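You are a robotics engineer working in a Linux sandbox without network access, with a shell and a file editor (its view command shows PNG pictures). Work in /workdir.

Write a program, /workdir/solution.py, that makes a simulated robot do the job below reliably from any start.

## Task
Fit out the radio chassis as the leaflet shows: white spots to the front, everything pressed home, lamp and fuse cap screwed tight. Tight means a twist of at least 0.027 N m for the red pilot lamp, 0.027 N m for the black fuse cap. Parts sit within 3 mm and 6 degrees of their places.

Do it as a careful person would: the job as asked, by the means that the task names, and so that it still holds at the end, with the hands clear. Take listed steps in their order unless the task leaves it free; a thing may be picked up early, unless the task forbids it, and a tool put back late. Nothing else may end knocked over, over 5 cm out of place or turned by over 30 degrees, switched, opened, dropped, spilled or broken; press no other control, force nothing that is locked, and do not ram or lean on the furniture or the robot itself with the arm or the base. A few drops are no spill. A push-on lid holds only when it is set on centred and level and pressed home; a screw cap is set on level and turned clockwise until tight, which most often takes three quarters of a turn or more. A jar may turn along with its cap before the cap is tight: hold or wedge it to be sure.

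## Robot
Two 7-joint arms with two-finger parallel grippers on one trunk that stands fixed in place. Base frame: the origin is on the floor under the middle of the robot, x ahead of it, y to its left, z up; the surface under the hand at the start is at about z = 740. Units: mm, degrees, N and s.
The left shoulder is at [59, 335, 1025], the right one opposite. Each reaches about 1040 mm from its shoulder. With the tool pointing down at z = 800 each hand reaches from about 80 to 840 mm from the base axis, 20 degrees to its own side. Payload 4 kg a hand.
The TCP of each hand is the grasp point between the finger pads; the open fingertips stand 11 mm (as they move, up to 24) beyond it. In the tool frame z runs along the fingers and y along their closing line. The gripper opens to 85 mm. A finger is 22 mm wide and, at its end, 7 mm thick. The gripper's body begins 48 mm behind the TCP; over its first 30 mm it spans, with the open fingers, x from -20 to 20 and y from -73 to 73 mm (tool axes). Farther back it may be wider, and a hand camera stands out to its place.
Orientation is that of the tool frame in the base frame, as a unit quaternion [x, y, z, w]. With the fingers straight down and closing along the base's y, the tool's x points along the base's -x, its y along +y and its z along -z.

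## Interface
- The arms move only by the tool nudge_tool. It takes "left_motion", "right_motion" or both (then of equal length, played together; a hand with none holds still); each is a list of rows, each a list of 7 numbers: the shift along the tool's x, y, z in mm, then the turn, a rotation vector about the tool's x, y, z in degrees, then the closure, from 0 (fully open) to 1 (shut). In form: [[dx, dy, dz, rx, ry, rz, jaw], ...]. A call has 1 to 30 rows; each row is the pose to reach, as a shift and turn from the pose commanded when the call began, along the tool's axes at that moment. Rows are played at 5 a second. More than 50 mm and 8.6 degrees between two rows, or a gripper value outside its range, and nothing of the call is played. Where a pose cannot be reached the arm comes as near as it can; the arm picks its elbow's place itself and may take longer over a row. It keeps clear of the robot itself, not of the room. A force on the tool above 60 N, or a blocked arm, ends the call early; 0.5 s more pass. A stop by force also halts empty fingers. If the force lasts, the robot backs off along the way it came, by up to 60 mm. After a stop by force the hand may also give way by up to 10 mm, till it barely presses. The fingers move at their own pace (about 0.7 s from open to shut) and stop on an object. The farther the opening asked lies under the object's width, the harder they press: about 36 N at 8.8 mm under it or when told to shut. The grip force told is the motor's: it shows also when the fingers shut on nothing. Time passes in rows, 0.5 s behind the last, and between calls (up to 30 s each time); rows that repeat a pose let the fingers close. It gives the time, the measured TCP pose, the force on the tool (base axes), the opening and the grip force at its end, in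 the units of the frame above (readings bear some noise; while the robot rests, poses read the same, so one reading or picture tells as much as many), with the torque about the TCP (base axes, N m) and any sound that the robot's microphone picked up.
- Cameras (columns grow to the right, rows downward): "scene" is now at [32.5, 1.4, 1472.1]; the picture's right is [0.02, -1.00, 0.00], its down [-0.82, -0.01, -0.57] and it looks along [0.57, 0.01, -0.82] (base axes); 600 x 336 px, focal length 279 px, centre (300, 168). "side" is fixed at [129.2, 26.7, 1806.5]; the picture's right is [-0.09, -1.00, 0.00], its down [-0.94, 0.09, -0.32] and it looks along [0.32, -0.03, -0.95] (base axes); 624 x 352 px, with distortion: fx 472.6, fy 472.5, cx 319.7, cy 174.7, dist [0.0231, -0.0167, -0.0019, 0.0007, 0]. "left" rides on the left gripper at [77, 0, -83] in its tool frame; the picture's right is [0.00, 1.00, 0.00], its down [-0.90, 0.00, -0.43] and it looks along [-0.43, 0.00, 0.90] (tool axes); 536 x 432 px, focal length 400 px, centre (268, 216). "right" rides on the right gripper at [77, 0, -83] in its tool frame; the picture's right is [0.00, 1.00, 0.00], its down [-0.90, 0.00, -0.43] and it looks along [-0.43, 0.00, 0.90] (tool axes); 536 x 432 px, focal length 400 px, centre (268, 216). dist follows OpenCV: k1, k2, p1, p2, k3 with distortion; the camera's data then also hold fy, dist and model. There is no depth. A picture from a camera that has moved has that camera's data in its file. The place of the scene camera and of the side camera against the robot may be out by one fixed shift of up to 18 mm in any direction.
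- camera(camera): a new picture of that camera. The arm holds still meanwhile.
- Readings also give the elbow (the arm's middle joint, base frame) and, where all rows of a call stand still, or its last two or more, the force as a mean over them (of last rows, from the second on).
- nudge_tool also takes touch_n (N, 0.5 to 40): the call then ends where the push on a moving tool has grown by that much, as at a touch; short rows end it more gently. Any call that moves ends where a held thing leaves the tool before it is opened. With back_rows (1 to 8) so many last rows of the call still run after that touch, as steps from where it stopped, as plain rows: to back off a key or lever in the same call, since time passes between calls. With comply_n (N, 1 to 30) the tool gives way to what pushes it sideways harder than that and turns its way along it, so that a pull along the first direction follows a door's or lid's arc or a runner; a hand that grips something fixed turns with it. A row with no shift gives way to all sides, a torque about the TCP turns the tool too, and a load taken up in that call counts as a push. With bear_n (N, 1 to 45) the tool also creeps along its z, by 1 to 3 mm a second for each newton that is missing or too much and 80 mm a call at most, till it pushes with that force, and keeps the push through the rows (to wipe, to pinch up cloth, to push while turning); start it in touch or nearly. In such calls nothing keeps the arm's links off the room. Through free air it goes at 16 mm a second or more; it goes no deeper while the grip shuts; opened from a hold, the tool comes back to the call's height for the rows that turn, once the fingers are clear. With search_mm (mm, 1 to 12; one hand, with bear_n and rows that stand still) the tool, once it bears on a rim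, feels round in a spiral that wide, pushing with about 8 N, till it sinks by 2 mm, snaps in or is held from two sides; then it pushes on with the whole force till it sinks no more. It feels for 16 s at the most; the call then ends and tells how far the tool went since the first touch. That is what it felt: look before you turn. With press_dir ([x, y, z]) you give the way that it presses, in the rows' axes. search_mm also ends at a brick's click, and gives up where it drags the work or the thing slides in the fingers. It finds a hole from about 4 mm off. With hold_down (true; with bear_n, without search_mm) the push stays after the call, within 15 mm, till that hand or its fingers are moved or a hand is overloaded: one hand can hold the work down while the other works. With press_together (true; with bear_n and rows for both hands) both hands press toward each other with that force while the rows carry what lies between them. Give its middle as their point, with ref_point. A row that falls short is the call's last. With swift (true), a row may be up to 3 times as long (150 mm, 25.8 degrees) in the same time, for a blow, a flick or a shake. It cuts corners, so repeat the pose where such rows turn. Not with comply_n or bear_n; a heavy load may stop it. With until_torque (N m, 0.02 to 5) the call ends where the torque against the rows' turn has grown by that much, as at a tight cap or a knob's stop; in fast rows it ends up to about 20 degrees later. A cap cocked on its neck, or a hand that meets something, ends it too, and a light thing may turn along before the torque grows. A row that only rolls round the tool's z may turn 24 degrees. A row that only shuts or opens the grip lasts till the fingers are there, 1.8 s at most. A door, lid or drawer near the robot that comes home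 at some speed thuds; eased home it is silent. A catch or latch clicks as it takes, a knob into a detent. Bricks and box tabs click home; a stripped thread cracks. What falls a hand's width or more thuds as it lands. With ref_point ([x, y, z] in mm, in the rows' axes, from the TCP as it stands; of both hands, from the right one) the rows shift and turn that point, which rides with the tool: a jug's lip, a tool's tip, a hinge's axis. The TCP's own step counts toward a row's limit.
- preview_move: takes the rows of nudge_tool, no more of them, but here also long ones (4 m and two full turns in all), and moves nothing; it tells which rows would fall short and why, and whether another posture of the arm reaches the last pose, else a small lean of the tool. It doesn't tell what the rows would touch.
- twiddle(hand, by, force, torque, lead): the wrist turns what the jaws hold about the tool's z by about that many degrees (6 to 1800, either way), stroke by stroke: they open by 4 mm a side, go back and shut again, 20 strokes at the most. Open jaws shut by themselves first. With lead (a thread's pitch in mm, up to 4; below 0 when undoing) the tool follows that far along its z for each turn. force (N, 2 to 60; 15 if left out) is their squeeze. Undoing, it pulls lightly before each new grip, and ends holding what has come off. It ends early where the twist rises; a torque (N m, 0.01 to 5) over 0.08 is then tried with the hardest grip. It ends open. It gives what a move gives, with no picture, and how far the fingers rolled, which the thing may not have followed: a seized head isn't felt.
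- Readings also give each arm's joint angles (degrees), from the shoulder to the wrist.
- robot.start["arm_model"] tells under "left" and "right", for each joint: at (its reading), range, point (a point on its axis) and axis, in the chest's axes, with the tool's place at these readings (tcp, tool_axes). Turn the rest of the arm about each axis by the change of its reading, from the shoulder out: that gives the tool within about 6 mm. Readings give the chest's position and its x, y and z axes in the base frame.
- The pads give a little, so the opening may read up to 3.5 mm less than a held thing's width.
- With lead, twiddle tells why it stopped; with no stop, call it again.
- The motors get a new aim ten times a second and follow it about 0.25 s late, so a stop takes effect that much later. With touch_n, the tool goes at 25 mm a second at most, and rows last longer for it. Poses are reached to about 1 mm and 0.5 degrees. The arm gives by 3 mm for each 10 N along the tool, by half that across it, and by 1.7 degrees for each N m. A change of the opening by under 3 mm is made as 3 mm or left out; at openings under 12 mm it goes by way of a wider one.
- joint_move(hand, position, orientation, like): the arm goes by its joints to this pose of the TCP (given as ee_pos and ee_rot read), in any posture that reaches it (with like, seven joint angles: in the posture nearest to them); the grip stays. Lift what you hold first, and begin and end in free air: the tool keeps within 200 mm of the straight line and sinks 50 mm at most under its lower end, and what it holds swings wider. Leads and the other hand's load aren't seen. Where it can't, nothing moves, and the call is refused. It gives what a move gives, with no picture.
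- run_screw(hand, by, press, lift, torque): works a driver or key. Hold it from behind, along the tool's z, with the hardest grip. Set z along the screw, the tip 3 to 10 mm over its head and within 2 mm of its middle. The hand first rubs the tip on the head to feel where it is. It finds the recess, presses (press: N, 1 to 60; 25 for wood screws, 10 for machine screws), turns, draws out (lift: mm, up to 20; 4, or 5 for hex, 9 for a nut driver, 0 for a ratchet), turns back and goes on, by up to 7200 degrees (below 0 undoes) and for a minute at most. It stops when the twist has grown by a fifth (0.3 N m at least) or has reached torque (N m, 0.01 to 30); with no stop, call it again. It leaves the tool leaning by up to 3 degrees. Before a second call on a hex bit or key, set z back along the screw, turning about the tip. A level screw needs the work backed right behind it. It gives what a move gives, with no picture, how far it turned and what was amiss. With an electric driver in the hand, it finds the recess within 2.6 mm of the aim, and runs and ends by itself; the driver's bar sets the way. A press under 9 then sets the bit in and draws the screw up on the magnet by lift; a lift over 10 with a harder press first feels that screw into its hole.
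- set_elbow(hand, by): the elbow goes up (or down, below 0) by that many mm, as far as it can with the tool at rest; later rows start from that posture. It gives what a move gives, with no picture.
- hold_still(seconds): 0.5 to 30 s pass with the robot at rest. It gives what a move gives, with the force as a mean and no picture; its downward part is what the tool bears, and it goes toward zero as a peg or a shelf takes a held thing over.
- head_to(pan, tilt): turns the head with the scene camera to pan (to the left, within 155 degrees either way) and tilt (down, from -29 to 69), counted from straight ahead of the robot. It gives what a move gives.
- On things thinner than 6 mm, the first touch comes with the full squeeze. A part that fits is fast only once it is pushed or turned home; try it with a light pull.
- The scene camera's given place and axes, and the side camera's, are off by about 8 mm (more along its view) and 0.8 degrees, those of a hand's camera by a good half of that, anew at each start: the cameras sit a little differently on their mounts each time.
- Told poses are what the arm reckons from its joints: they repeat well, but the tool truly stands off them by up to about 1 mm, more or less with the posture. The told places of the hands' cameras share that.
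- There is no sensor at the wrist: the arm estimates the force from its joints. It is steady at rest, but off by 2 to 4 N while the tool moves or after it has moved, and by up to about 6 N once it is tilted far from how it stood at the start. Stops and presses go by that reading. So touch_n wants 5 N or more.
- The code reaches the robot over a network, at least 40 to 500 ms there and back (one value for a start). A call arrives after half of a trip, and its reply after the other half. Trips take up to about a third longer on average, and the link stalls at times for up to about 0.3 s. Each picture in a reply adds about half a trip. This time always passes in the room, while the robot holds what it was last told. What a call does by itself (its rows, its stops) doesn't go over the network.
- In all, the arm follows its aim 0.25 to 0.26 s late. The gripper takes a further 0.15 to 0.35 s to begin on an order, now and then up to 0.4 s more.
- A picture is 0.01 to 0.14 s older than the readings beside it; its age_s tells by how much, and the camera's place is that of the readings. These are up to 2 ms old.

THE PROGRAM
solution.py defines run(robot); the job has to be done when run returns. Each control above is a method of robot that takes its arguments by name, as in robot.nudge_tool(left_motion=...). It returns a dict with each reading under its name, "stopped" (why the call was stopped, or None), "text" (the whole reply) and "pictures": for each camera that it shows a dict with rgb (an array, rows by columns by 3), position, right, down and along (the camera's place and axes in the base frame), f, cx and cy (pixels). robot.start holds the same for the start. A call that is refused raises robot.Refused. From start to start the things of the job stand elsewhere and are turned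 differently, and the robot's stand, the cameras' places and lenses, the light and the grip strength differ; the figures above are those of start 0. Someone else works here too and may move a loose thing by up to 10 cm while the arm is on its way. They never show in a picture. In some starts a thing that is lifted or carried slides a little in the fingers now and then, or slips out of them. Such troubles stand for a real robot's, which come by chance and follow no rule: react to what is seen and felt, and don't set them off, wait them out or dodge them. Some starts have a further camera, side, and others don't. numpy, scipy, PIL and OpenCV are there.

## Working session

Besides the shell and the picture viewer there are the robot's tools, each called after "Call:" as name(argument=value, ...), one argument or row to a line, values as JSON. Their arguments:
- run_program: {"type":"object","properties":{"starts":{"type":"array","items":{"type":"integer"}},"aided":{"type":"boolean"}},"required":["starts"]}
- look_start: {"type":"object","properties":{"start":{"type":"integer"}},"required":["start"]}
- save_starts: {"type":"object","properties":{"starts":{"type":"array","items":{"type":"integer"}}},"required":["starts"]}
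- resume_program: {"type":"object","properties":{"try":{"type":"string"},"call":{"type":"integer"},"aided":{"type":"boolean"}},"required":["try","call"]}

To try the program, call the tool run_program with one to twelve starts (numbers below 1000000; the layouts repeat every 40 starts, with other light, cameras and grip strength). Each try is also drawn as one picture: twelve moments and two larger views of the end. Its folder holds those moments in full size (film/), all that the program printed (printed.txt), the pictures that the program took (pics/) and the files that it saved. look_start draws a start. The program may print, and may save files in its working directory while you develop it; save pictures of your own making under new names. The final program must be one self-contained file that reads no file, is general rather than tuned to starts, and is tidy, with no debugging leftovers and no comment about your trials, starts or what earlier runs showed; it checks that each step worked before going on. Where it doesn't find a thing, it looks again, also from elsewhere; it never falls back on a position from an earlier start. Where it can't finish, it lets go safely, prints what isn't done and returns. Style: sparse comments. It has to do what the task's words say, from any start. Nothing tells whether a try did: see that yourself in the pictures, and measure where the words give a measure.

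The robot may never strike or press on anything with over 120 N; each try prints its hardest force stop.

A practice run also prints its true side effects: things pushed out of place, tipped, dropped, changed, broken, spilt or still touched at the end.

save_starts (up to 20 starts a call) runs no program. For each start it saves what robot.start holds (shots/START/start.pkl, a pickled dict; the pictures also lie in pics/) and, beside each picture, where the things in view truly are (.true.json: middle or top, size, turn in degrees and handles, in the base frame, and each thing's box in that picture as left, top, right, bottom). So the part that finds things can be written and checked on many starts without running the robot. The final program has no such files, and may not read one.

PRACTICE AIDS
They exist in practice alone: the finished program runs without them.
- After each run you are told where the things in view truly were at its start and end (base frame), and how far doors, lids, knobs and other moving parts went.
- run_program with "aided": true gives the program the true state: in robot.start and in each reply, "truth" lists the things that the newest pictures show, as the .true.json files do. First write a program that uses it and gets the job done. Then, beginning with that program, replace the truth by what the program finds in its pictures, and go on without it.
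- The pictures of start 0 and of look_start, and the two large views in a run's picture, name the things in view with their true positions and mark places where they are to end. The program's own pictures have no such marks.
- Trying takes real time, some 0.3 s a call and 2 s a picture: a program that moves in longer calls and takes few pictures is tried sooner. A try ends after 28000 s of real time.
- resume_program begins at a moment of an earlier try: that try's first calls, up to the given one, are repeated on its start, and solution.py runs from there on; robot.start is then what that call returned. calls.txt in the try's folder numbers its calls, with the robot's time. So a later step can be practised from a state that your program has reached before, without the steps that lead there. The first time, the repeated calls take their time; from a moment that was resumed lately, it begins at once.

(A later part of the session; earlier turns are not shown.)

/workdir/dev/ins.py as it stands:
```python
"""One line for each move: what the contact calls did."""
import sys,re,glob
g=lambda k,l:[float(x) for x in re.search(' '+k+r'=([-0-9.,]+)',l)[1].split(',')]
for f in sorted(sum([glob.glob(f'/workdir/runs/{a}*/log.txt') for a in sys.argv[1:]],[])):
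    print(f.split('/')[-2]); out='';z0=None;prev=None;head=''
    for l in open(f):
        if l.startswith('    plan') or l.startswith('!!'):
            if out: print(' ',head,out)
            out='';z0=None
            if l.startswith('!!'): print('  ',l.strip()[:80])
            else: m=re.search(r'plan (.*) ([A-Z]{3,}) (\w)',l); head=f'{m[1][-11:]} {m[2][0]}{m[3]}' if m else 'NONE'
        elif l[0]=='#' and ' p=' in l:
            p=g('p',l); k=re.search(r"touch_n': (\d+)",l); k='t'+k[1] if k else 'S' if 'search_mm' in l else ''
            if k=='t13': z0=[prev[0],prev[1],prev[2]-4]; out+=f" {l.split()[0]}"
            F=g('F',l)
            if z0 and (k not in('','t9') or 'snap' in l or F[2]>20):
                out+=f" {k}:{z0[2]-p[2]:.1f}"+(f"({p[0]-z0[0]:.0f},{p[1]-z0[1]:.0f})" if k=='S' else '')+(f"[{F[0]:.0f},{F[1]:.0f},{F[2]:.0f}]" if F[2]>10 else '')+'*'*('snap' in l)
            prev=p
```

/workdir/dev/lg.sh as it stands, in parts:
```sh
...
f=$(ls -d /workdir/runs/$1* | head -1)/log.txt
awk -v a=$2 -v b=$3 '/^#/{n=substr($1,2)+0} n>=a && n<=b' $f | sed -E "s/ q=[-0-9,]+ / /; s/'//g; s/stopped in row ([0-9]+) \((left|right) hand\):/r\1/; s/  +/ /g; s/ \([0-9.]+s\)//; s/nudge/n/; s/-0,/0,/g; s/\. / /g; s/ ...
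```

```bash
cd /workdir && grep -E "crystal" /tmp/mock3/log.txt | cut -c1-150 | head -14; grep -B3 -A3 -m1 "crystal n=2" /tmp/mock3/log.txt | cut -c1-100;  grep -B7 -m1 "did not close" /tmp/mock22/log.txt | cut -c1-120
```

```text
    recognise crystal n=6 merit=0.93 at=[328. 351. 762.] lean=111  (0.7s)
    recognise crystal n=2 merit=1.20 at=[327. 351. 762.] lean=112  (0.3s)
    plan crystal LAY left cost=57 w=23/35 tips=[ 0. -1. 31.] from [306. 347. 773.][-1. 15.  9.] to [400. 259. 787.][-37.   7.  80.] (2.0s)
    recognise crystal n=1 merit=0.97 at=[328. 351. 762.] lean=111  (0.2s)
    load crystal foot moved [0. 0. 0.] turned [0. 0. 0.] 
    recognise crystal n=2 merit=1.02 at=[405. 274. 769.] lean=90  (0.3s)
    plan crystal STAND left cost=156 w=23/35 tips=[-0. -1. 29.] from [397. 229. 785.][  44.   -8. -100.] to [561. 222. 794.][ 42. -15.  70.] (0.4s)
    recognise crystal n=1 merit=0.60 at=[400. 265. 769.] lean=90  (0.1s)
    plan crystal STAND left cost=154 w=23/35 tips=[-0. -1. 29.] from [392. 220. 785.][ 44.  -7. -99.] to [561. 222. 794.][ 42. -15.  70.] (0.3s)
    recognise crystal n=1 merit=0.58 at=[400. 265. 769.] lean=90  (0.1s)
    load crystal foot moved [0. 0. 0.] turned [0. 0. 0.] 
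    plan crystal FIT left cost=4 w=23/35 tips=[-0.  0. 14.] from [566. 237. 786.][-0. -0. 70.] to [ 505. -123.  821.][-0. -0.  9.] (0.0s)
    recognise crystal n=1 merit=0.41 at=[571. 249. 748.] lean=0  (0.1s)
    plan crystal FIT left cost=4 w=23/35 tips=[ 0. -0. 14.] from [571. 249. 786.][ 0.  0. 70.] to [ 505. -123.  821.][-0. -0.  9.] (0.0s)
#168 t=249 l nudge21  p=303.7,347.2,892.8 a=-0,0,37 w=85.0 F=0,0,0 q=-3,6,0,134,0,40,-34   
#169 t=253 l nudge14  p=303.7,347.2,892.8 a=-0,0,153 w=85.0 F=0,0,0 q=-3,6,0,134,0,40,-150   
#170 PIC37 left
    recognise crystal n=2 merit=1.20 at=[327. 351. 762.] lean=112  (0.3s)
    plan crystal LAY left cost=57 w=23/35 tips=[ 0. -1. 31.] from [306. 347. 773.][-1. 15.  9.] to [
#171 t=258 l nudge21  p=306.0,346.3,823.3 a=-1,15,9 w=35.4 F=0,0,0 q=-3,26,0,127,-1,42,-5   
#172 PIC38 left
#189 t=286 r nudge21  p=560.7,171.9,1010.0 a=9,-10,25 w=31.4 F=0,0,0 q=46,51,0,35,1,80,-20   
#190 t=288 r nudge6  p=577.9,247.4,858.4 a=10,-11,40 w=31.4 F=0,0,0 q=49,67,0,28,3,70,-10   
#191 PIC41 right
    recognise crystal n=1 merit=0.86 at=[584. 252. 748.] lean=0  (0.1s)
#192 t=289 r nudge1  p=578.9,248.1,858.4 a=10,-12,40 w=31.4 F=0,0,0 q=49,68,0,27,3,70,-10   
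#193 t=290 r nudge2 {'touch_n': 9} p=578.9,248.1,808.4 a=10,-12,40 w=31.4 F=0,0,0 q=49,70,0,32,3,64,-10   
#194 t=291 r nudge1  p=578.9,248.1,808.4 a=10,-12,40 w=12.9 F=0,0,0 q=49,70,0,32,3,64,-10   
!! crystal: the fingers did not close on it
```

Call:
run_program(
  starts=[142,153,156,124,133,129],
  aided=true,
)

```text
start 142: the program ran to its end; ended at 625 s after 241 calls; force stops 0; side effects: none; picture: runs/015_start142/film.png
truly, at the start (base frame, mm): radio chassis middle [654.0, -38.0, 793.0], turned 9.0 degrees; black fuse cap middle [645.0, -346.0, 762.0], turned -80.0 degrees; red pilot lamp middle [631.0, -267.0, 764.0], turned -80.0 degrees; tuning knob middle [559.0, -321.0, 768.0], turned -80.0 degrees; small radio knob middle [545.0, -242.0, 768.0], turned -80.0 degrees; small radio knob middle [573.0, -399.0, 768.0], turned -80.0 degrees; black crystal holder middle [504.0, 529.0, 750.0], turned -28.0 degrees; orange capacitor middle [583.0, 251.0, 782.0], turned -83.0 degrees; green plug-in coil middle [444.0, 183.0, 754.0], turned -103.0 degrees; yellow plug-in coil middle [422.0, 264.0, 754.0], turned 20.0 degrees; blue plug-in coil middle [562.0, 430.0, 778.0], turned -83.0 degrees; screening can middle [713.0, -213.0, 791.0], turned -80.0 degrees; screening can middle [726.0, -292.0, 791.0], turned -80.0 degrees; screening can middle [740.0, -370.0, 791.0], turned -80.0 degrees; red radio valve middle [665.0, 321.0, 793.0], turned -83.0 degrees; gold radio valve middle [652.0, 440.0, 793.0], turned -83.0 degrees
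truly, at the end (base frame, mm): radio chassis middle [654.0, -38.0, 793.0], turned 8.0 degrees; black fuse cap middle [793.0, -30.0, 812.0], turned 166.0 degrees; red pilot lamp middle [720.0, -97.0, 812.0], turned -64.0 degrees; tuning knob middle [559.0, -321.0, 768.0], turned -80.0 degrees; small radio knob middle [545.0, -242.0, 768.0], turned -80.0 degrees; small radio knob middle [573.0, -399.0, 768.0], turned -80.0 degrees; black crystal holder middle [504.0, 529.0, 750.0], turned -28.0 degrees; orange capacitor middle [583.0, 251.0, 782.0], turned -83.0 degrees; green plug-in coil middle [444.0, 183.0, 754.0], turned -103.0 degrees; yellow plug-in coil middle [422.0, 264.0, 754.0], turned 20.0 degrees; blue plug-in coil middle [562.0, 430.0, 778.0], turned -83.0 degrees; screening can middle [713.0, -213.0, 791.0], turned -80.0 degrees; screening can middle [726.0, -292.0, 791.0], turned -80.0 degrees; screening can middle [740.0, -370.0, 791.0], turned -80.0 degrees; red radio valve middle [665.0, 321.0, 793.0], turned -83.0 degrees; gold radio valve middle [652.0, 440.0, 793.0], turned -83.0 degrees
fuse cap: it did not screw tight
fuse cap: it did not screw tight
fuse cap: it did not screw tight
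fuse cap: it did not screw tight
fuse cap: it did not screw tight
fuse cap: it did not screw tight
fuse cap: it did not screw tight
fuse cap: it did not screw tight
fuse cap: it did not screw tight
Stopping: a step of the leaflet could not be finished.
Not done: fuse cap, tuning knob, volume knob, tone knob, capacitor, crystal, blue coil, yellow coil, green coil, can over the green coil, can over the yellow coil, can over the blue coil, clear valve, grey valve, gold valve, red valve.
real 678 cpu 15 pics 26

start 153: the program ran to its end; ended at 1082 s after 519 calls; force stops 0; side effects: none; picture: runs/015_start153/film.png
truly, at the start (base frame, mm): radio chassis middle [540.0, -81.0, 793.0], turned -89.0 degrees; black fuse cap middle [512.0, -424.0, 762.0], turned -88.0 degrees; red pilot lamp middle [510.0, -344.0, 764.0], turned -88.0 degrees; tuning knob middle [431.0, -387.0, 768.0], turned -88.0 degrees; small radio knob middle [428.0, -307.0, 768.0], turned -88.0 degrees; small radio knob middle [434.0, -467.0, 768.0], turned -88.0 degrees; black crystal holder middle [486.0, 98.0, 760.0], turned 64.0 degrees; orange capacitor middle [365.0, 38.0, 755.0], turned 115.0 degrees; green plug-in coil middle [674.0, 386.0, 754.0], turned -100.0 degrees; yellow plug-in coil middle [493.0, 208.0, 778.0], turned -89.0 degrees; blue plug-in coil middle [490.0, 328.0, 778.0], turned -89.0 degrees; screening can middle [598.0, -301.0, 791.0], turned -88.0 degrees; screening can middle [601.0, -381.0, 791.0], turned -88.0 degrees; screening can middle [603.0, -461.0, 791.0], turned -88.0 degrees; red radio valve middle [583.0, 210.0, 793.0], turned -89.0 degrees; gold radio valve middle [679.0, 273.0, 756.0], turned 14.0 degrees
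truly, at the end (base frame, mm): radio chassis middle [540.0, -81.0, 793.0], turned -89.0 degrees; black fuse cap middle [531.0, -219.0, 809.0], turned -64.0 degrees; red pilot lamp middle [473.0, -138.0, 812.0], turned -51.0 degrees; tuning knob middle [469.0, 40.0, 807.0], turned -31.0 degrees; small radio knob middle [470.0, -22.0, 807.0], turned -60.0 degrees; small radio knob middle [472.0, -78.0, 807.0], turned -37.0 degrees; black crystal holder middle [477.0, -200.0, 803.0], turned -89.0 degrees; orange capacitor middle [536.0, -169.0, 818.0], turned -89.0 degrees; green plug-in coil middle [537.0, 41.0, 813.0], turned -89.0 degrees; yellow plug-in coil middle [539.0, -31.0, 813.0], turned -89.0 degrees; blue plug-in coil middle [540.0, -103.0, 813.0], turned -89.0 degrees; screening can middle [537.0, 41.0, 826.0], turned -61.0 degrees; screening can middle [539.0, -31.0, 826.0], turned -57.0 degrees; screening can middle [540.0, -103.0, 826.0], turned -47.0 degrees; red radio valve middle [603.0, 49.0, 829.0], turned -89.0 degrees; gold radio valve middle [604.0, -12.0, 829.0], turned -89.0 degrees
All parts are fitted.
real 1379 cpu 66 pics 100

start 156: the program ran to its end; ended at 926 s after 363 calls; force stops 0; side effects: none; picture: runs/015_start156/film.png
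truly, at the start (base frame, mm): radio chassis middle [611.0, -25.0, 793.0], turned -95.0 degrees; black fuse cap middle [518.0, -380.0, 762.0], turned -97.0 degrees; red pilot lamp middle [528.0, -301.0, 764.0], turned -97.0 degrees; tuning knob middle [444.0, -331.0, 768.0], turned -97.0 degrees; small radio knob middle [453.0, -251.0, 768.0], turned -97.0 degrees; small radio knob middle [434.0, -410.0, 768.0], turned -97.0 degrees; black crystal holder middle [494.0, 195.0, 756.0], turned 1.0 degrees; orange capacitor middle [605.0, 165.0, 774.0], turned -95.0 degrees; green plug-in coil middle [663.0, 333.0, 778.0], turned -102.0 degrees; yellow plug-in coil middle [651.0, 274.0, 778.0], turned -102.0 degrees; blue plug-in coil middle [857.0, 275.0, 754.0], turned -11.0 degrees; screening can middle [622.0, -272.0, 791.0], turned -97.0 degrees; screening can middle [612.0, -352.0, 791.0], turned -97.0 degrees; screening can middle [602.0, -431.0, 791.0], turned -97.0 degrees; red radio valve middle [821.0, 178.0, 756.0], turned 6.0 degrees; gold radio valve middle [763.0, 374.0, 793.0], turned -102.0 degrees
truly, at the end (base frame, mm): radio chassis middle [611.0, -25.0, 793.0], turned -95.0 degrees; black fuse cap middle [588.0, -162.0, 809.0], turned -68.0 degrees; red pilot lamp middle [539.0, -75.0, 812.0], turned -66.0 degrees; tuning knob middle [553.0, 102.0, 807.0], turned -60.0 degrees; small radio knob middle [548.0, 40.0, 807.0], turned -77.0 degrees; small radio knob middle [544.0, -16.0, 807.0], turned -51.0 degrees; black crystal holder middle [536.0, -137.0, 804.0], turned -94.0 degrees; orange capacitor middle [638.0, 214.0, 782.0], turned -57.0 degrees; green plug-in coil middle [663.0, 333.0, 778.0], turned -102.0 degrees; yellow plug-in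 coil middle [651.0, 274.0, 778.0], turned -102.0 degrees; blue plug-in coil middle [857.0, 275.0, 754.0], turned -11.0 degrees; screening can middle [622.0, -272.0, 791.0], turned -97.0 degrees; screening can middle [612.0, -352.0, 791.0], turned -97.0 degrees; screening can middle [602.0, -431.0, 791.0], turned -97.0 degrees; red radio valve middle [821.0, 178.0, 756.0], turned 6.0 degrees; gold radio valve middle [763.0, 374.0, 793.0], turned -102.0 degrees
capacitor: its white spot is not to be seen
capacitor: its white spot is not to be seen
capacitor: its white spot is not to be seen
capacitor: its white spot is not to be seen
capacitor: its white spot is not to be seen
capacitor: its white spot is not to be seen
capacitor: its white spot is not to be seen
capacitor: its white spot is not to be seen
capacitor: its white spot is not to be seen
Stopping: a step of the leaflet could not be finished.
Not done: capacitor, blue coil, yellow coil, green coil, can over the green coil, can over the yellow coil, can over the blue coil, clear valve, grey valve, gold valve, red valve.
real 1025 cpu 29 pics 100

start 124: the program ran to its end; ended at 1185 s after 515 calls; force stops 0; side effects: none; picture: runs/015_start124/film.png
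truly, at the start (base frame, mm): radio chassis middle [572.0, -77.0, 793.0], turned -78.0 degrees; black fuse cap middle [596.0, -439.0, 762.0], turned -78.0 degrees; red pilot lamp middle [579.0, -361.0, 764.0], turned -78.0 degrees; tuning knob middle [509.0, -416.0, 768.0], turned -78.0 degrees; small radio knob middle [493.0, -338.0, 768.0], turned -78.0 degrees; small radio knob middle [526.0, -495.0, 768.0], turned -78.0 degrees; black crystal holder middle [466.0, 255.0, 768.0], turned -88.0 degrees; orange capacitor middle [663.0, 169.0, 755.0], turned -180.0 degrees; green plug-in coil middle [549.0, 387.0, 772.0], turned 97.0 degrees; yellow plug-in coil middle [473.0, 198.0, 778.0], turned -78.0 degrees; blue plug-in coil middle [316.0, 158.0, 754.0], turned 16.0 degrees; screening can middle [659.0, -303.0, 791.0], turned -78.0 degrees; screening can middle [676.0, -382.0, 791.0], turned -78.0 degrees; screening can middle [692.0, -460.0, 791.0], turned -78.0 degrees; red radio valve middle [561.0, 217.0, 793.0], turned -78.0 degrees; gold radio valve middle [630.0, 400.0, 756.0], turned -113.0 degrees
truly, at the end (base frame, mm): radio chassis middle [572.0, -77.0, 793.0], turned -78.0 degrees; black fuse cap middle [589.0, -215.0, 809.0], turned -59.0 degrees; red pilot lamp middle [517.0, -146.0, 812.0], turned -50.0 degrees; tuning knob middle [480.0, 28.0, 807.0], turned -25.0 degrees; small radio knob middle [493.0, -33.0, 807.0], turned -45.0 degrees; small radio knob middle [505.0, -87.0, 807.0], turned -38.0 degrees; black crystal holder middle [532.0, -206.0, 804.0], turned 102.0 degrees; orange capacitor middle [584.0, -165.0, 818.0], turned -78.0 degrees; green plug-in coil middle [546.0, 42.0, 814.0], turned -78.0 degrees; yellow plug-in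 coil middle [562.0, -28.0, 813.0], turned -78.0 degrees; blue plug-in coil middle [577.0, -99.0, 813.0], turned -78.0 degrees; screening can middle [562.0, -28.0, 826.0], turned -57.0 degrees; screening can middle [547.0, 42.0, 826.0], turned -36.0 degrees; screening can middle [577.0, -99.0, 826.0], turned -40.0 degrees; red radio valve middle [610.0, 62.0, 829.0], turned -78.0 degrees; gold radio valve middle [623.0, 2.0, 829.0], turned -78.0 degrees
gold valve: it did not go all the way down
All parts are fitted.
real 1570 cpu 32 pics 96

start 133: the program ran to its end; ended at 1538 s after 642 calls; force stops 0; side effects: none; picture: runs/015_start133/film.png
truly, at the start (base frame, mm): radio chassis middle [577.0, -162.0, 793.0], turned -4.0 degrees; black fuse cap middle [468.0, -476.0, 762.0], turned -105.0 degrees; red pilot lamp middle [489.0, -399.0, 764.0], turned -105.0 degrees; tuning knob middle [402.0, -416.0, 768.0], turned -105.0 degrees; small radio knob middle [422.0, -339.0, 768.0], turned -105.0 degrees; small radio knob middle [381.0, -494.0, 768.0], turned -105.0 degrees; black crystal holder middle [530.0, 169.0, 768.0], turned -104.0 degrees; orange capacitor middle [602.0, 89.0, 782.0], turned -104.0 degrees; green plug-in coil middle [806.0, 264.0, 754.0], turned -3.0 degrees; yellow plug-in coil middle [573.0, -28.0, 754.0], turned -146.0 degrees; blue plug-in coil middle [772.0, -2.0, 754.0], turned 167.0 degrees; screening can middle [587.0, -383.0, 791.0], turned -105.0 degrees; screening can middle [566.0, -461.0, 791.0], turned -105.0 degrees; screening can middle [545.0, -538.0, 791.0], turned -105.0 degrees; red radio valve middle [806.0, 137.0, 756.0], turned 146.0 degrees; gold radio valve middle [733.0,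 241.0, 793.0], turned -104.0 degrees
truly, at the end (base frame, mm): radio chassis middle [577.0, -162.0, 793.0], turned -4.0 degrees; black fuse cap middle [714.0, -184.0, 809.0], turned -71.0 degrees; red pilot lamp middle [628.0, -234.0, 812.0], turned -75.0 degrees; tuning knob middle [450.0, -221.0, 807.0], turned -71.0 degrees; small radio knob middle [512.0, -225.0, 807.0], turned -84.0 degrees; small radio knob middle [568.0, -229.0, 807.0], turned -61.0 degrees; black crystal holder middle [690.0, -236.0, 804.0], turned 176.0 degrees; orange capacitor middle [664.0, -174.0, 818.0], turned -4.0 degrees; green plug-in coil middle [455.0, -153.0, 813.0], turned -4.0 degrees; yellow plug-in coil middle [527.0, -158.0, 813.0], turned -4.0 degrees; blue plug-in coil middle [599.0, -163.0, 813.0], turned -4.0 degrees; screening can middle [599.0, -163.0, 826.0], turned -89.0 degrees; screening can middle [455.0, -153.0, 826.0], turned -70.0 degrees; screening can middle [527.0, -158.0, 826.0], turned -56.0 degrees; red radio valve middle [454.0, -87.0, 829.0], turned -4.0 degrees; gold radio valve middle [515.0, -91.0, 829.0], turned -4.0 degrees
capacitor: its white spot is not to be seen
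capacitor: its white spot is not to be seen
capacitor: its white spot is not to be seen
yellow coil: it did not go all the way down
All parts are fitted.
real 1926 cpu 42 pics 136

start 129: the program ran to its end; ended at 1295 s after 566 calls; force stops 0; side effects: none; picture: runs/015_start129/film.png
truly, at the start (base frame, mm): radio chassis middle [557.0, -4.0, 793.0], turned -97.0 degrees; black fuse cap middle [486.0, -371.0, 762.0], turned -92.0 degrees; red pilot lamp middle [489.0, -291.0, 764.0], turned -92.0 degrees; tuning knob middle [408.0, -328.0, 768.0], turned -92.0 degrees; small radio knob middle [411.0, -248.0, 768.0], turned -92.0 degrees; small radio knob middle [405.0, -408.0, 768.0], turned -92.0 degrees; black crystal holder middle [437.0, 151.0, 750.0], turned 154.0 degrees; orange capacitor middle [512.0, 490.0, 755.0], turned -69.0 degrees; green plug-in coil middle [387.0, 217.0, 754.0], turned -16.0 degrees; yellow plug-in coil middle [551.0, 288.0, 778.0], turned -97.0 degrees; blue plug-in coil middle [396.0, 420.0, 754.0], turned 176.0 degrees; screening can middle [581.0, -255.0, 791.0], turned -92.0 degrees; screening can middle [578.0, -335.0, 791.0], turned -92.0 degrees; screening can middle [574.0, -415.0, 791.0], turned -92.0 degrees; red radio valve middle [640.0, 278.0, 793.0], turned -97.0 degrees; gold radio valve middle [642.0, 508.0, 756.0], turned 83.0 degrees
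truly, at the end (base frame, mm): radio chassis middle [556.0, -4.0, 793.0], turned -97.0 degrees; black fuse cap middle [528.0, -140.0, 809.0], turned -67.0 degrees; red pilot lamp middle [482.0, -52.0, 812.0], turned -58.0 degrees; tuning knob middle [503.0, 125.0, 807.0], turned -46.0 degrees; small radio knob middle [496.0, 63.0, 807.0], turned -61.0 degrees; small radio knob middle [489.0, 8.0, 807.0], turned -45.0 degrees; black crystal holder middle [477.0, -114.0, 803.0], turned -97.0 degrees; orange capacitor middle [540.0, -91.0, 818.0], turned -97.0 degrees; green plug-in coil middle [571.0, 117.0, 813.0], turned -97.0 degrees; yellow plug-in coil middle [562.0, 45.0, 813.0], turned -97.0 degrees; blue plug-in coil middle [554.0, -26.0, 813.0], turned -97.0 degrees; screening can middle [571.0, 117.0, 826.0], turned -62.0 degrees; screening can middle [554.0, -26.0, 826.0], turned -54.0 degrees; screening can middle [562.0, 45.0, 826.0], turned -49.0 degrees; red radio valve middle [637.0, 115.0, 829.0], turned -97.0 degrees; gold radio valve middle [630.0, 54.0, 829.0], turned -97.0 degrees
All parts are fitted.
real 1662 cpu 37 pics 108
```

```bash
cd /workdir && cp -r src bak/src_03 && python3 dev/ins.py 015 | grep -v '!!' | sed -E 's/ +/ /g; s/ #[0-9]+//; s/\[[-0-9]+,[-0-9]+,/[/g' | awk '/^015/{printf "\n%s\n",$0;next}{printf "%s;",$0}' | cut -c1-1100; n=$(grep -n -m1 "plan fuse" runs/015_start142/log.txt | cut -d: -f1); tail -n +$n runs/015_start142/log.txt | head -48 | tail -n +11 | sed -E "s/ q=[-0-9,]+ / /; s/'//g; s/  +/ /g; s/\{by.*\}//" | cut -c1-150
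```

```text
015_start124
 pilot lamp Fr t13:5.7 t8:-8.9; fuse cap Fr t13:5.3 t8:-3.9; tuning knob Fr t13:11.2[11] t8:-5.6 :-4.2[29]*; volume knob Fr t13:10.6[12] t8:-5.3 :-4.1[27]*; tone knob Fr t13:1.7 S:11.7(-1,-0) t8:-4.1 :-2.9[28]*; capacitor Fl t13:0.6 S:9.2(1,2) :13.5[28]*; crystal Fl t13:5.4 :11.5[28]*; blue coil Fl t13:7.8 :13.6[28]*; yellow coil Fl t13:5.0 S:8.3(-3,-1) :14.3[35]*; green coil Fl t13:9.2 :15.2[26]*; green coil Fr t13:6.8 t8:-29.7 :-27.9[27]*; yellow coil Fr t13:7.4[11] t8:-30.3 :-28.7[24]*; e blue coil Fr t13:6.9 t8:-30.9 :-29.1[26]*; clear valve Fl t13:0.4 S:8.6(2,1) :13.8[26]*; grey valve Fr t13:0.9 S:8.4(-4,-1) :14.2[28]*; gold valve Fl t13:8.3 :13.6[27]*; red valve Fl t13:7.7 :13.0[25]*;
015_start129
 pilot lamp Fr t13:6.1 t8:-8.1; fuse cap Fr t13:5.7 t8:-3.4; tuning knob Fr t13:3.7 S:12.2(0,-1) t8:-4.1 :-3.3[29] :-2.5[41]*; volume knob Fr t13:1.9 S:10.9(0,-2) t8:-4.6 :-3.2[28]*; tone knob Fr t13:10.8[15] t8:-5.7 :-4.1[28]*; capacitor Fl t13:6.4 :8.7[29] :13.8[24]*; crystal Fl t13:5.8 :11.5[28]*; blue coil Fl t13:4.1 S:6.8(-0,2) :13.6[28]*; yellow coil Fl t13:1.5 S:3.6(0,0) #306 t13:7.2 :13.8[29]*; green coil Fl t13:7.4 :13.4[26]*; green coil Fr t13:8.0 t8:-27.5 :-26.0[27]*; yellow coil Fr t13:6.8 t8:-29.8 :-28.1[26]*; e blue coil Fr t13:6.6 t8:-29.7 :-28.3[28]*; clear valve Fl t13:8.4 :13.8[28]*; grey valve Fl t13:9.1 :14.8[29]*; gold valve Fl t13:8.3 :13.9[28]*; red valve Fl t13:2.0 S:7.5(-3,-4) :14.5[27]*;
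015_start133
 pilot lamp Fr t13:5.7 t8:-8.5; fuse cap Fr t13:6.2 t8:-3.6; tuning knob Fr t13:1.7 S:10.6(0,-0) t8:-6.9 :-5.5[27]*; volume knob Fr t13:2.1 S:10.6(-2,0) t8:-5.5 :-4.0[26]*; tone knob Fr t13:0.8 S:10.5(-0,-1) t8:-6.1 :-5.7[28] :-4.8[38]*; crystal Fr t13:7.6 :12.2[26]*; capacitor Fr t13:8.0 :14.4[24]*; blue coil Fl t13:8.1 :13.3[27]*; yellow coil Fl t13:7.5 :13.7[25]*; green coil Fl t13:9.1 :14.3[26]*; green coil Fr t13:7.0 t8:-29.8 :-28.4[29]*; yellow coil Fr t13:6.7 t8:-29.6 :-28.1[28]*; e blue coil Fr t13:7.3 t8:-29.6 :-27.5[29]*; clear valve Fl t13:-1.3 S:5.2(0,5) :12.8[28]*; grey valve Fl t13:0.2 S:8.1(1,0) :13.4[25]*; gold valve Fl t13:3.3 S:7.4(3,6) :16.3[34]*; red valve Fl t13:1.0 S:6.3(3,4) :12.7[27]*;
015_start142
 pilot lamp Fr t13:6.5[11] t8:-6.9; fuse cap Fr t13:6.0 t8:-6.5;
015_start153
 pilot lamp Fr t13:6.1 t8:-7.8; fuse cap Fr t13:6.1 t8:-3.4; tuning knob Fr t13:1.3 S:10.1(-1,-1) t8:-6.1 :-5.7[29] :-4.6[39]*; volume knob Fr t13:3.2 S:11.6(-1,-1) t8:-4.5 :-3.9[27] :-3.1[36]*; tone knob Fr t13:10.9 t8:-4.0 :-2.9[26]*; capacitor Fl t13:8.8 :14.0[26]*; crystal Fl t13:5.8 :11.3[26]*; blue coil Fl t13:6.2 :12.8[26]*; yellow coil Fl t13:8.3 :14.4[28]*; green coil Fl t13:8.0 :13.2[28]*; green coil Fr t13:8.9 t8:-26.5 :-24.8[26]*; yellow coil Fr t13:7.1 t8:-29.8 :-28.1[26]*; e blue coil Fr t13:6.7 t8:-31.6 :-29.7[26]*; clear valve Fl t13:7.3 :12.8[26]*; grey valve Fl t13:0.9 S:7.4(-2,-2) :13.7[25]*; gold valve Fl t13:8.2 :13.7[25]*; red valve Fl t13:0.8 S:8.8(-1,-0) :14.1[26]*;
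015_start156
 pilot lamp Fr t13:5.6 t8:-8.3; fuse cap Fr t13:5.0 t8:-4.6; tuning knob Fr t13:11.0 t8:-5.0 :-3.8[24]*; volume knob Fr t13:2.3 S:10.6(-0,-1) t8:-4.0 :-3.5[29] :-2.5[41]*; tone knob Fr t13:1.3 S:10.8(-1,-1) t8:-5.2 :-4.8[27] :-3.8[36]*; crystal Fl t13:4.5 :11.3[26]*;
 load fuse cap foot moved [0. 0. 0.] turned [0. 0. 0.] err=[-0.1 -0.6 0.1] tilt=0/0 yaw=-66/-138.0
 board chassis [ 0.1 -0.4] -0.02 support=0.78 n=106
#78 t=212 r nudge1 p=787.9,-35.5,862.3 a=18,-13,-126 w=18.9 F=-2,0,0 
#79 t=213 r nudge1 {touch_n: 9} p=787.5,-35.4,847.6 a=18,-13,-126 w=18.9 F=0,-2,2 
#80 t=214 r nudge1 p=788.5,-36.4,849.3 a=18,-13,-126 w=18.9 F=2,-1,-1 
#81 t=218 r nudge13 {touch_n: 13} p=788.5,-36.0,839.3 a=18,-13,-126 w=18.9 F=-1,1,3 stopped in row 13 (right hand): TOUCH 
#82 t=219 r nudge1 p=788.5,-36.0,839.3 a=18,-13,-126 w=29.7 F=-1,0,2 
#83 t=220 r nudge3 p=789.5,-37.2,838.7 a=21,-8,-110 w=29.7 F=-0,-1,1 
#84 t=222 r nudge1 p=790.1,-37.1,839.0 a=21,-8,-111 w=18.9 F=-0,-1,0 
#85 t=223 r nudge3 p=788.3,-36.0,839.0 a=19,-13,-125 w=18.9 F=0,-1,0 
#86 t=234 r twidd0  p=788.4,-35.7,838.6 a=18,-13,-130 w=28.3 F=1,-0,1 the twist at the wrist rose to the torque asked for [2.0]
#87 t=245 r twidd0  p=788.3,-35.6,838.7 a=17,-13,-134 w=28.3 F=-1,1,0 the twist at the wrist rose to the torque asked for [2.0]
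#88 t=246 r nudge1 p=788.3,-35.6,838.9 a=17,-13,-134 w=28.3 F=-1,1,1 
#89 t=247 r nudge3 p=790.0,-38.4,888.9 a=17,-13,-134 w=28.3 F=-1,-0,-2 
#90 t=248 r nudge1 p=794.0,-29.8,873.9 a=17,-13,-134 w=28.3 F=0,0,-2 
#91 t=250 r nudge1 p=794.0,-30.2,873.5 a=17,-13,-134 w=0.0 F=1,0,-2 
#92 t=252 r nudge11 {touch_n: 8} p=794.5,-30.3,851.8 a=17,-13,-134 w=0.0 F=1,-1,2 stopped in row 10 (right hand): TOUCH 
#93 t=253 r nudge1 p=793.8,-30.2,881.7 a=17,-13,-134 w=0.0 F=-1,1,-1 
!! fuse cap: it did not screw tight
#94 t=255 r nudge1 p=793.5,-29.7,883.1 a=17,-14,-134 w=20.0 F=-0,-1,-1 
 plan fuse cap FIT right cost=53 w=18/30 tips=[-3. 5. 8.] from [791. -33. 830.][ 18. -13. -126.] to [791. -33. 827.][ 18. -13. -126.] (0.2s)
#95 t=256 r nudge2 p=790.5,-32.5,880.3 a=19,-13,-126 w=29.9 F=-0,1,0 
#96 t=259 r nudge2 {touch_n: 9} p=790.5,-32.4,829.9 a=19,-13,-126 w=29.9 F=1,0,0 
#97 t=260 r nudge1 p=790.8,-32.8,830.0 a=18,-13,-126 w=18.9 F=1,-1,-1 
#98 t=262 r nudge1 p=790.8,-32.7,830.1 a=18,-13,-126 w=29.7 F=-0,-0,1 
#99 t=263 r nudge1 p=790.9,-32.7,830.0 a=18,-13,-126 w=18.9 F=-0,-0,2 
#100 t=264 r nudge3 p=791.4,-33.3,830.3 a=21,-8,-111 w=18.9 F=-1,2,0 
#101 t=265 r nudge1 p=791.5,-33.3,830.5 a=21,-8,-111 w=29.7 F=-0,2,0 
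#102 t=267 r nudge1 p=791.4,-33.3,830.3 a=21,-8,-111 w=18.9 F=-0,2,0 
#103 t=268 r nudge3 p=790.6,-33.0,830.4 a=18,-13,-126 w=18.9 F=1,1,1 
#104 t=279 r twidd0  p=790.5,-33.0,830.3 a=18,-13,-126 w=28.3 F=1,0,-0 the twist at the wrist rose to the torque asked for [1.0]
#105 t=290 r twidd0  p=790.6,-32.9,830.7 a=18,-14,-128 w=28.3 F=0,-0,1 the twist at the wrist rose to the torque asked for [1.0]
#106 t=291 r nudge1 p=790.6,-32.8,830.8 a=18,-14,-128 w=28.3 F=0,-0,1 
#107 t=292 r nudge3 p=791.1,-33.0,879.6 a=18,-14,-128 w=28.3 F=1,-1,-0 
#108 t=293 r nudge1 p=793.5,-29.4,873.2 a=18,-14,-128 w=28.3 F=0,-0,0 
#109 t=294 r nudge1 p=793.3,-29.6,873.1 a=18,-14,-128 w=0.0 F=-0,-0,-1 
#110 t=297 r nudge11 {touch_n: 8} p=793.2,-29.5,851.8 a=18,-14,-128 w=0.0 F=-1,0,1 stopped in row 10 (right hand): TOUCH 
#111 t=298 r nudge1 p=793.2,-29.7,883.0 a=18,-14,-128 w=0.0 F=0,-0,1 
```

```bash
cd /workdir && grep -B2 "spot capacitor" runs/015_start156/log.txt | grep -o "PIC[0-9]*" | head -7 | tr '\n' ' ';  grep -B2 "spot capacitor" runs/015_start133/log.txt | grep -oE "PIC[0-9]*|spot.*" | head -44 | tr '\n' ' ' | sed 's/spot capacitor//g'
```

```text
PIC36 PIC37 PIC38 PIC39 PIC40 PIC41 PIC42 PIC32  None PIC33  None PIC34  None PIC35  None PIC36  None PIC37  None PIC38  None PIC39  None PIC40  None PIC41  None PIC42  None PIC43  None PIC44  None PIC45  None PIC46  None PIC47  None PIC48  None PIC49  None PIC52  -97.9 PIC53  -0.0 PIC54  -1.3 
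```

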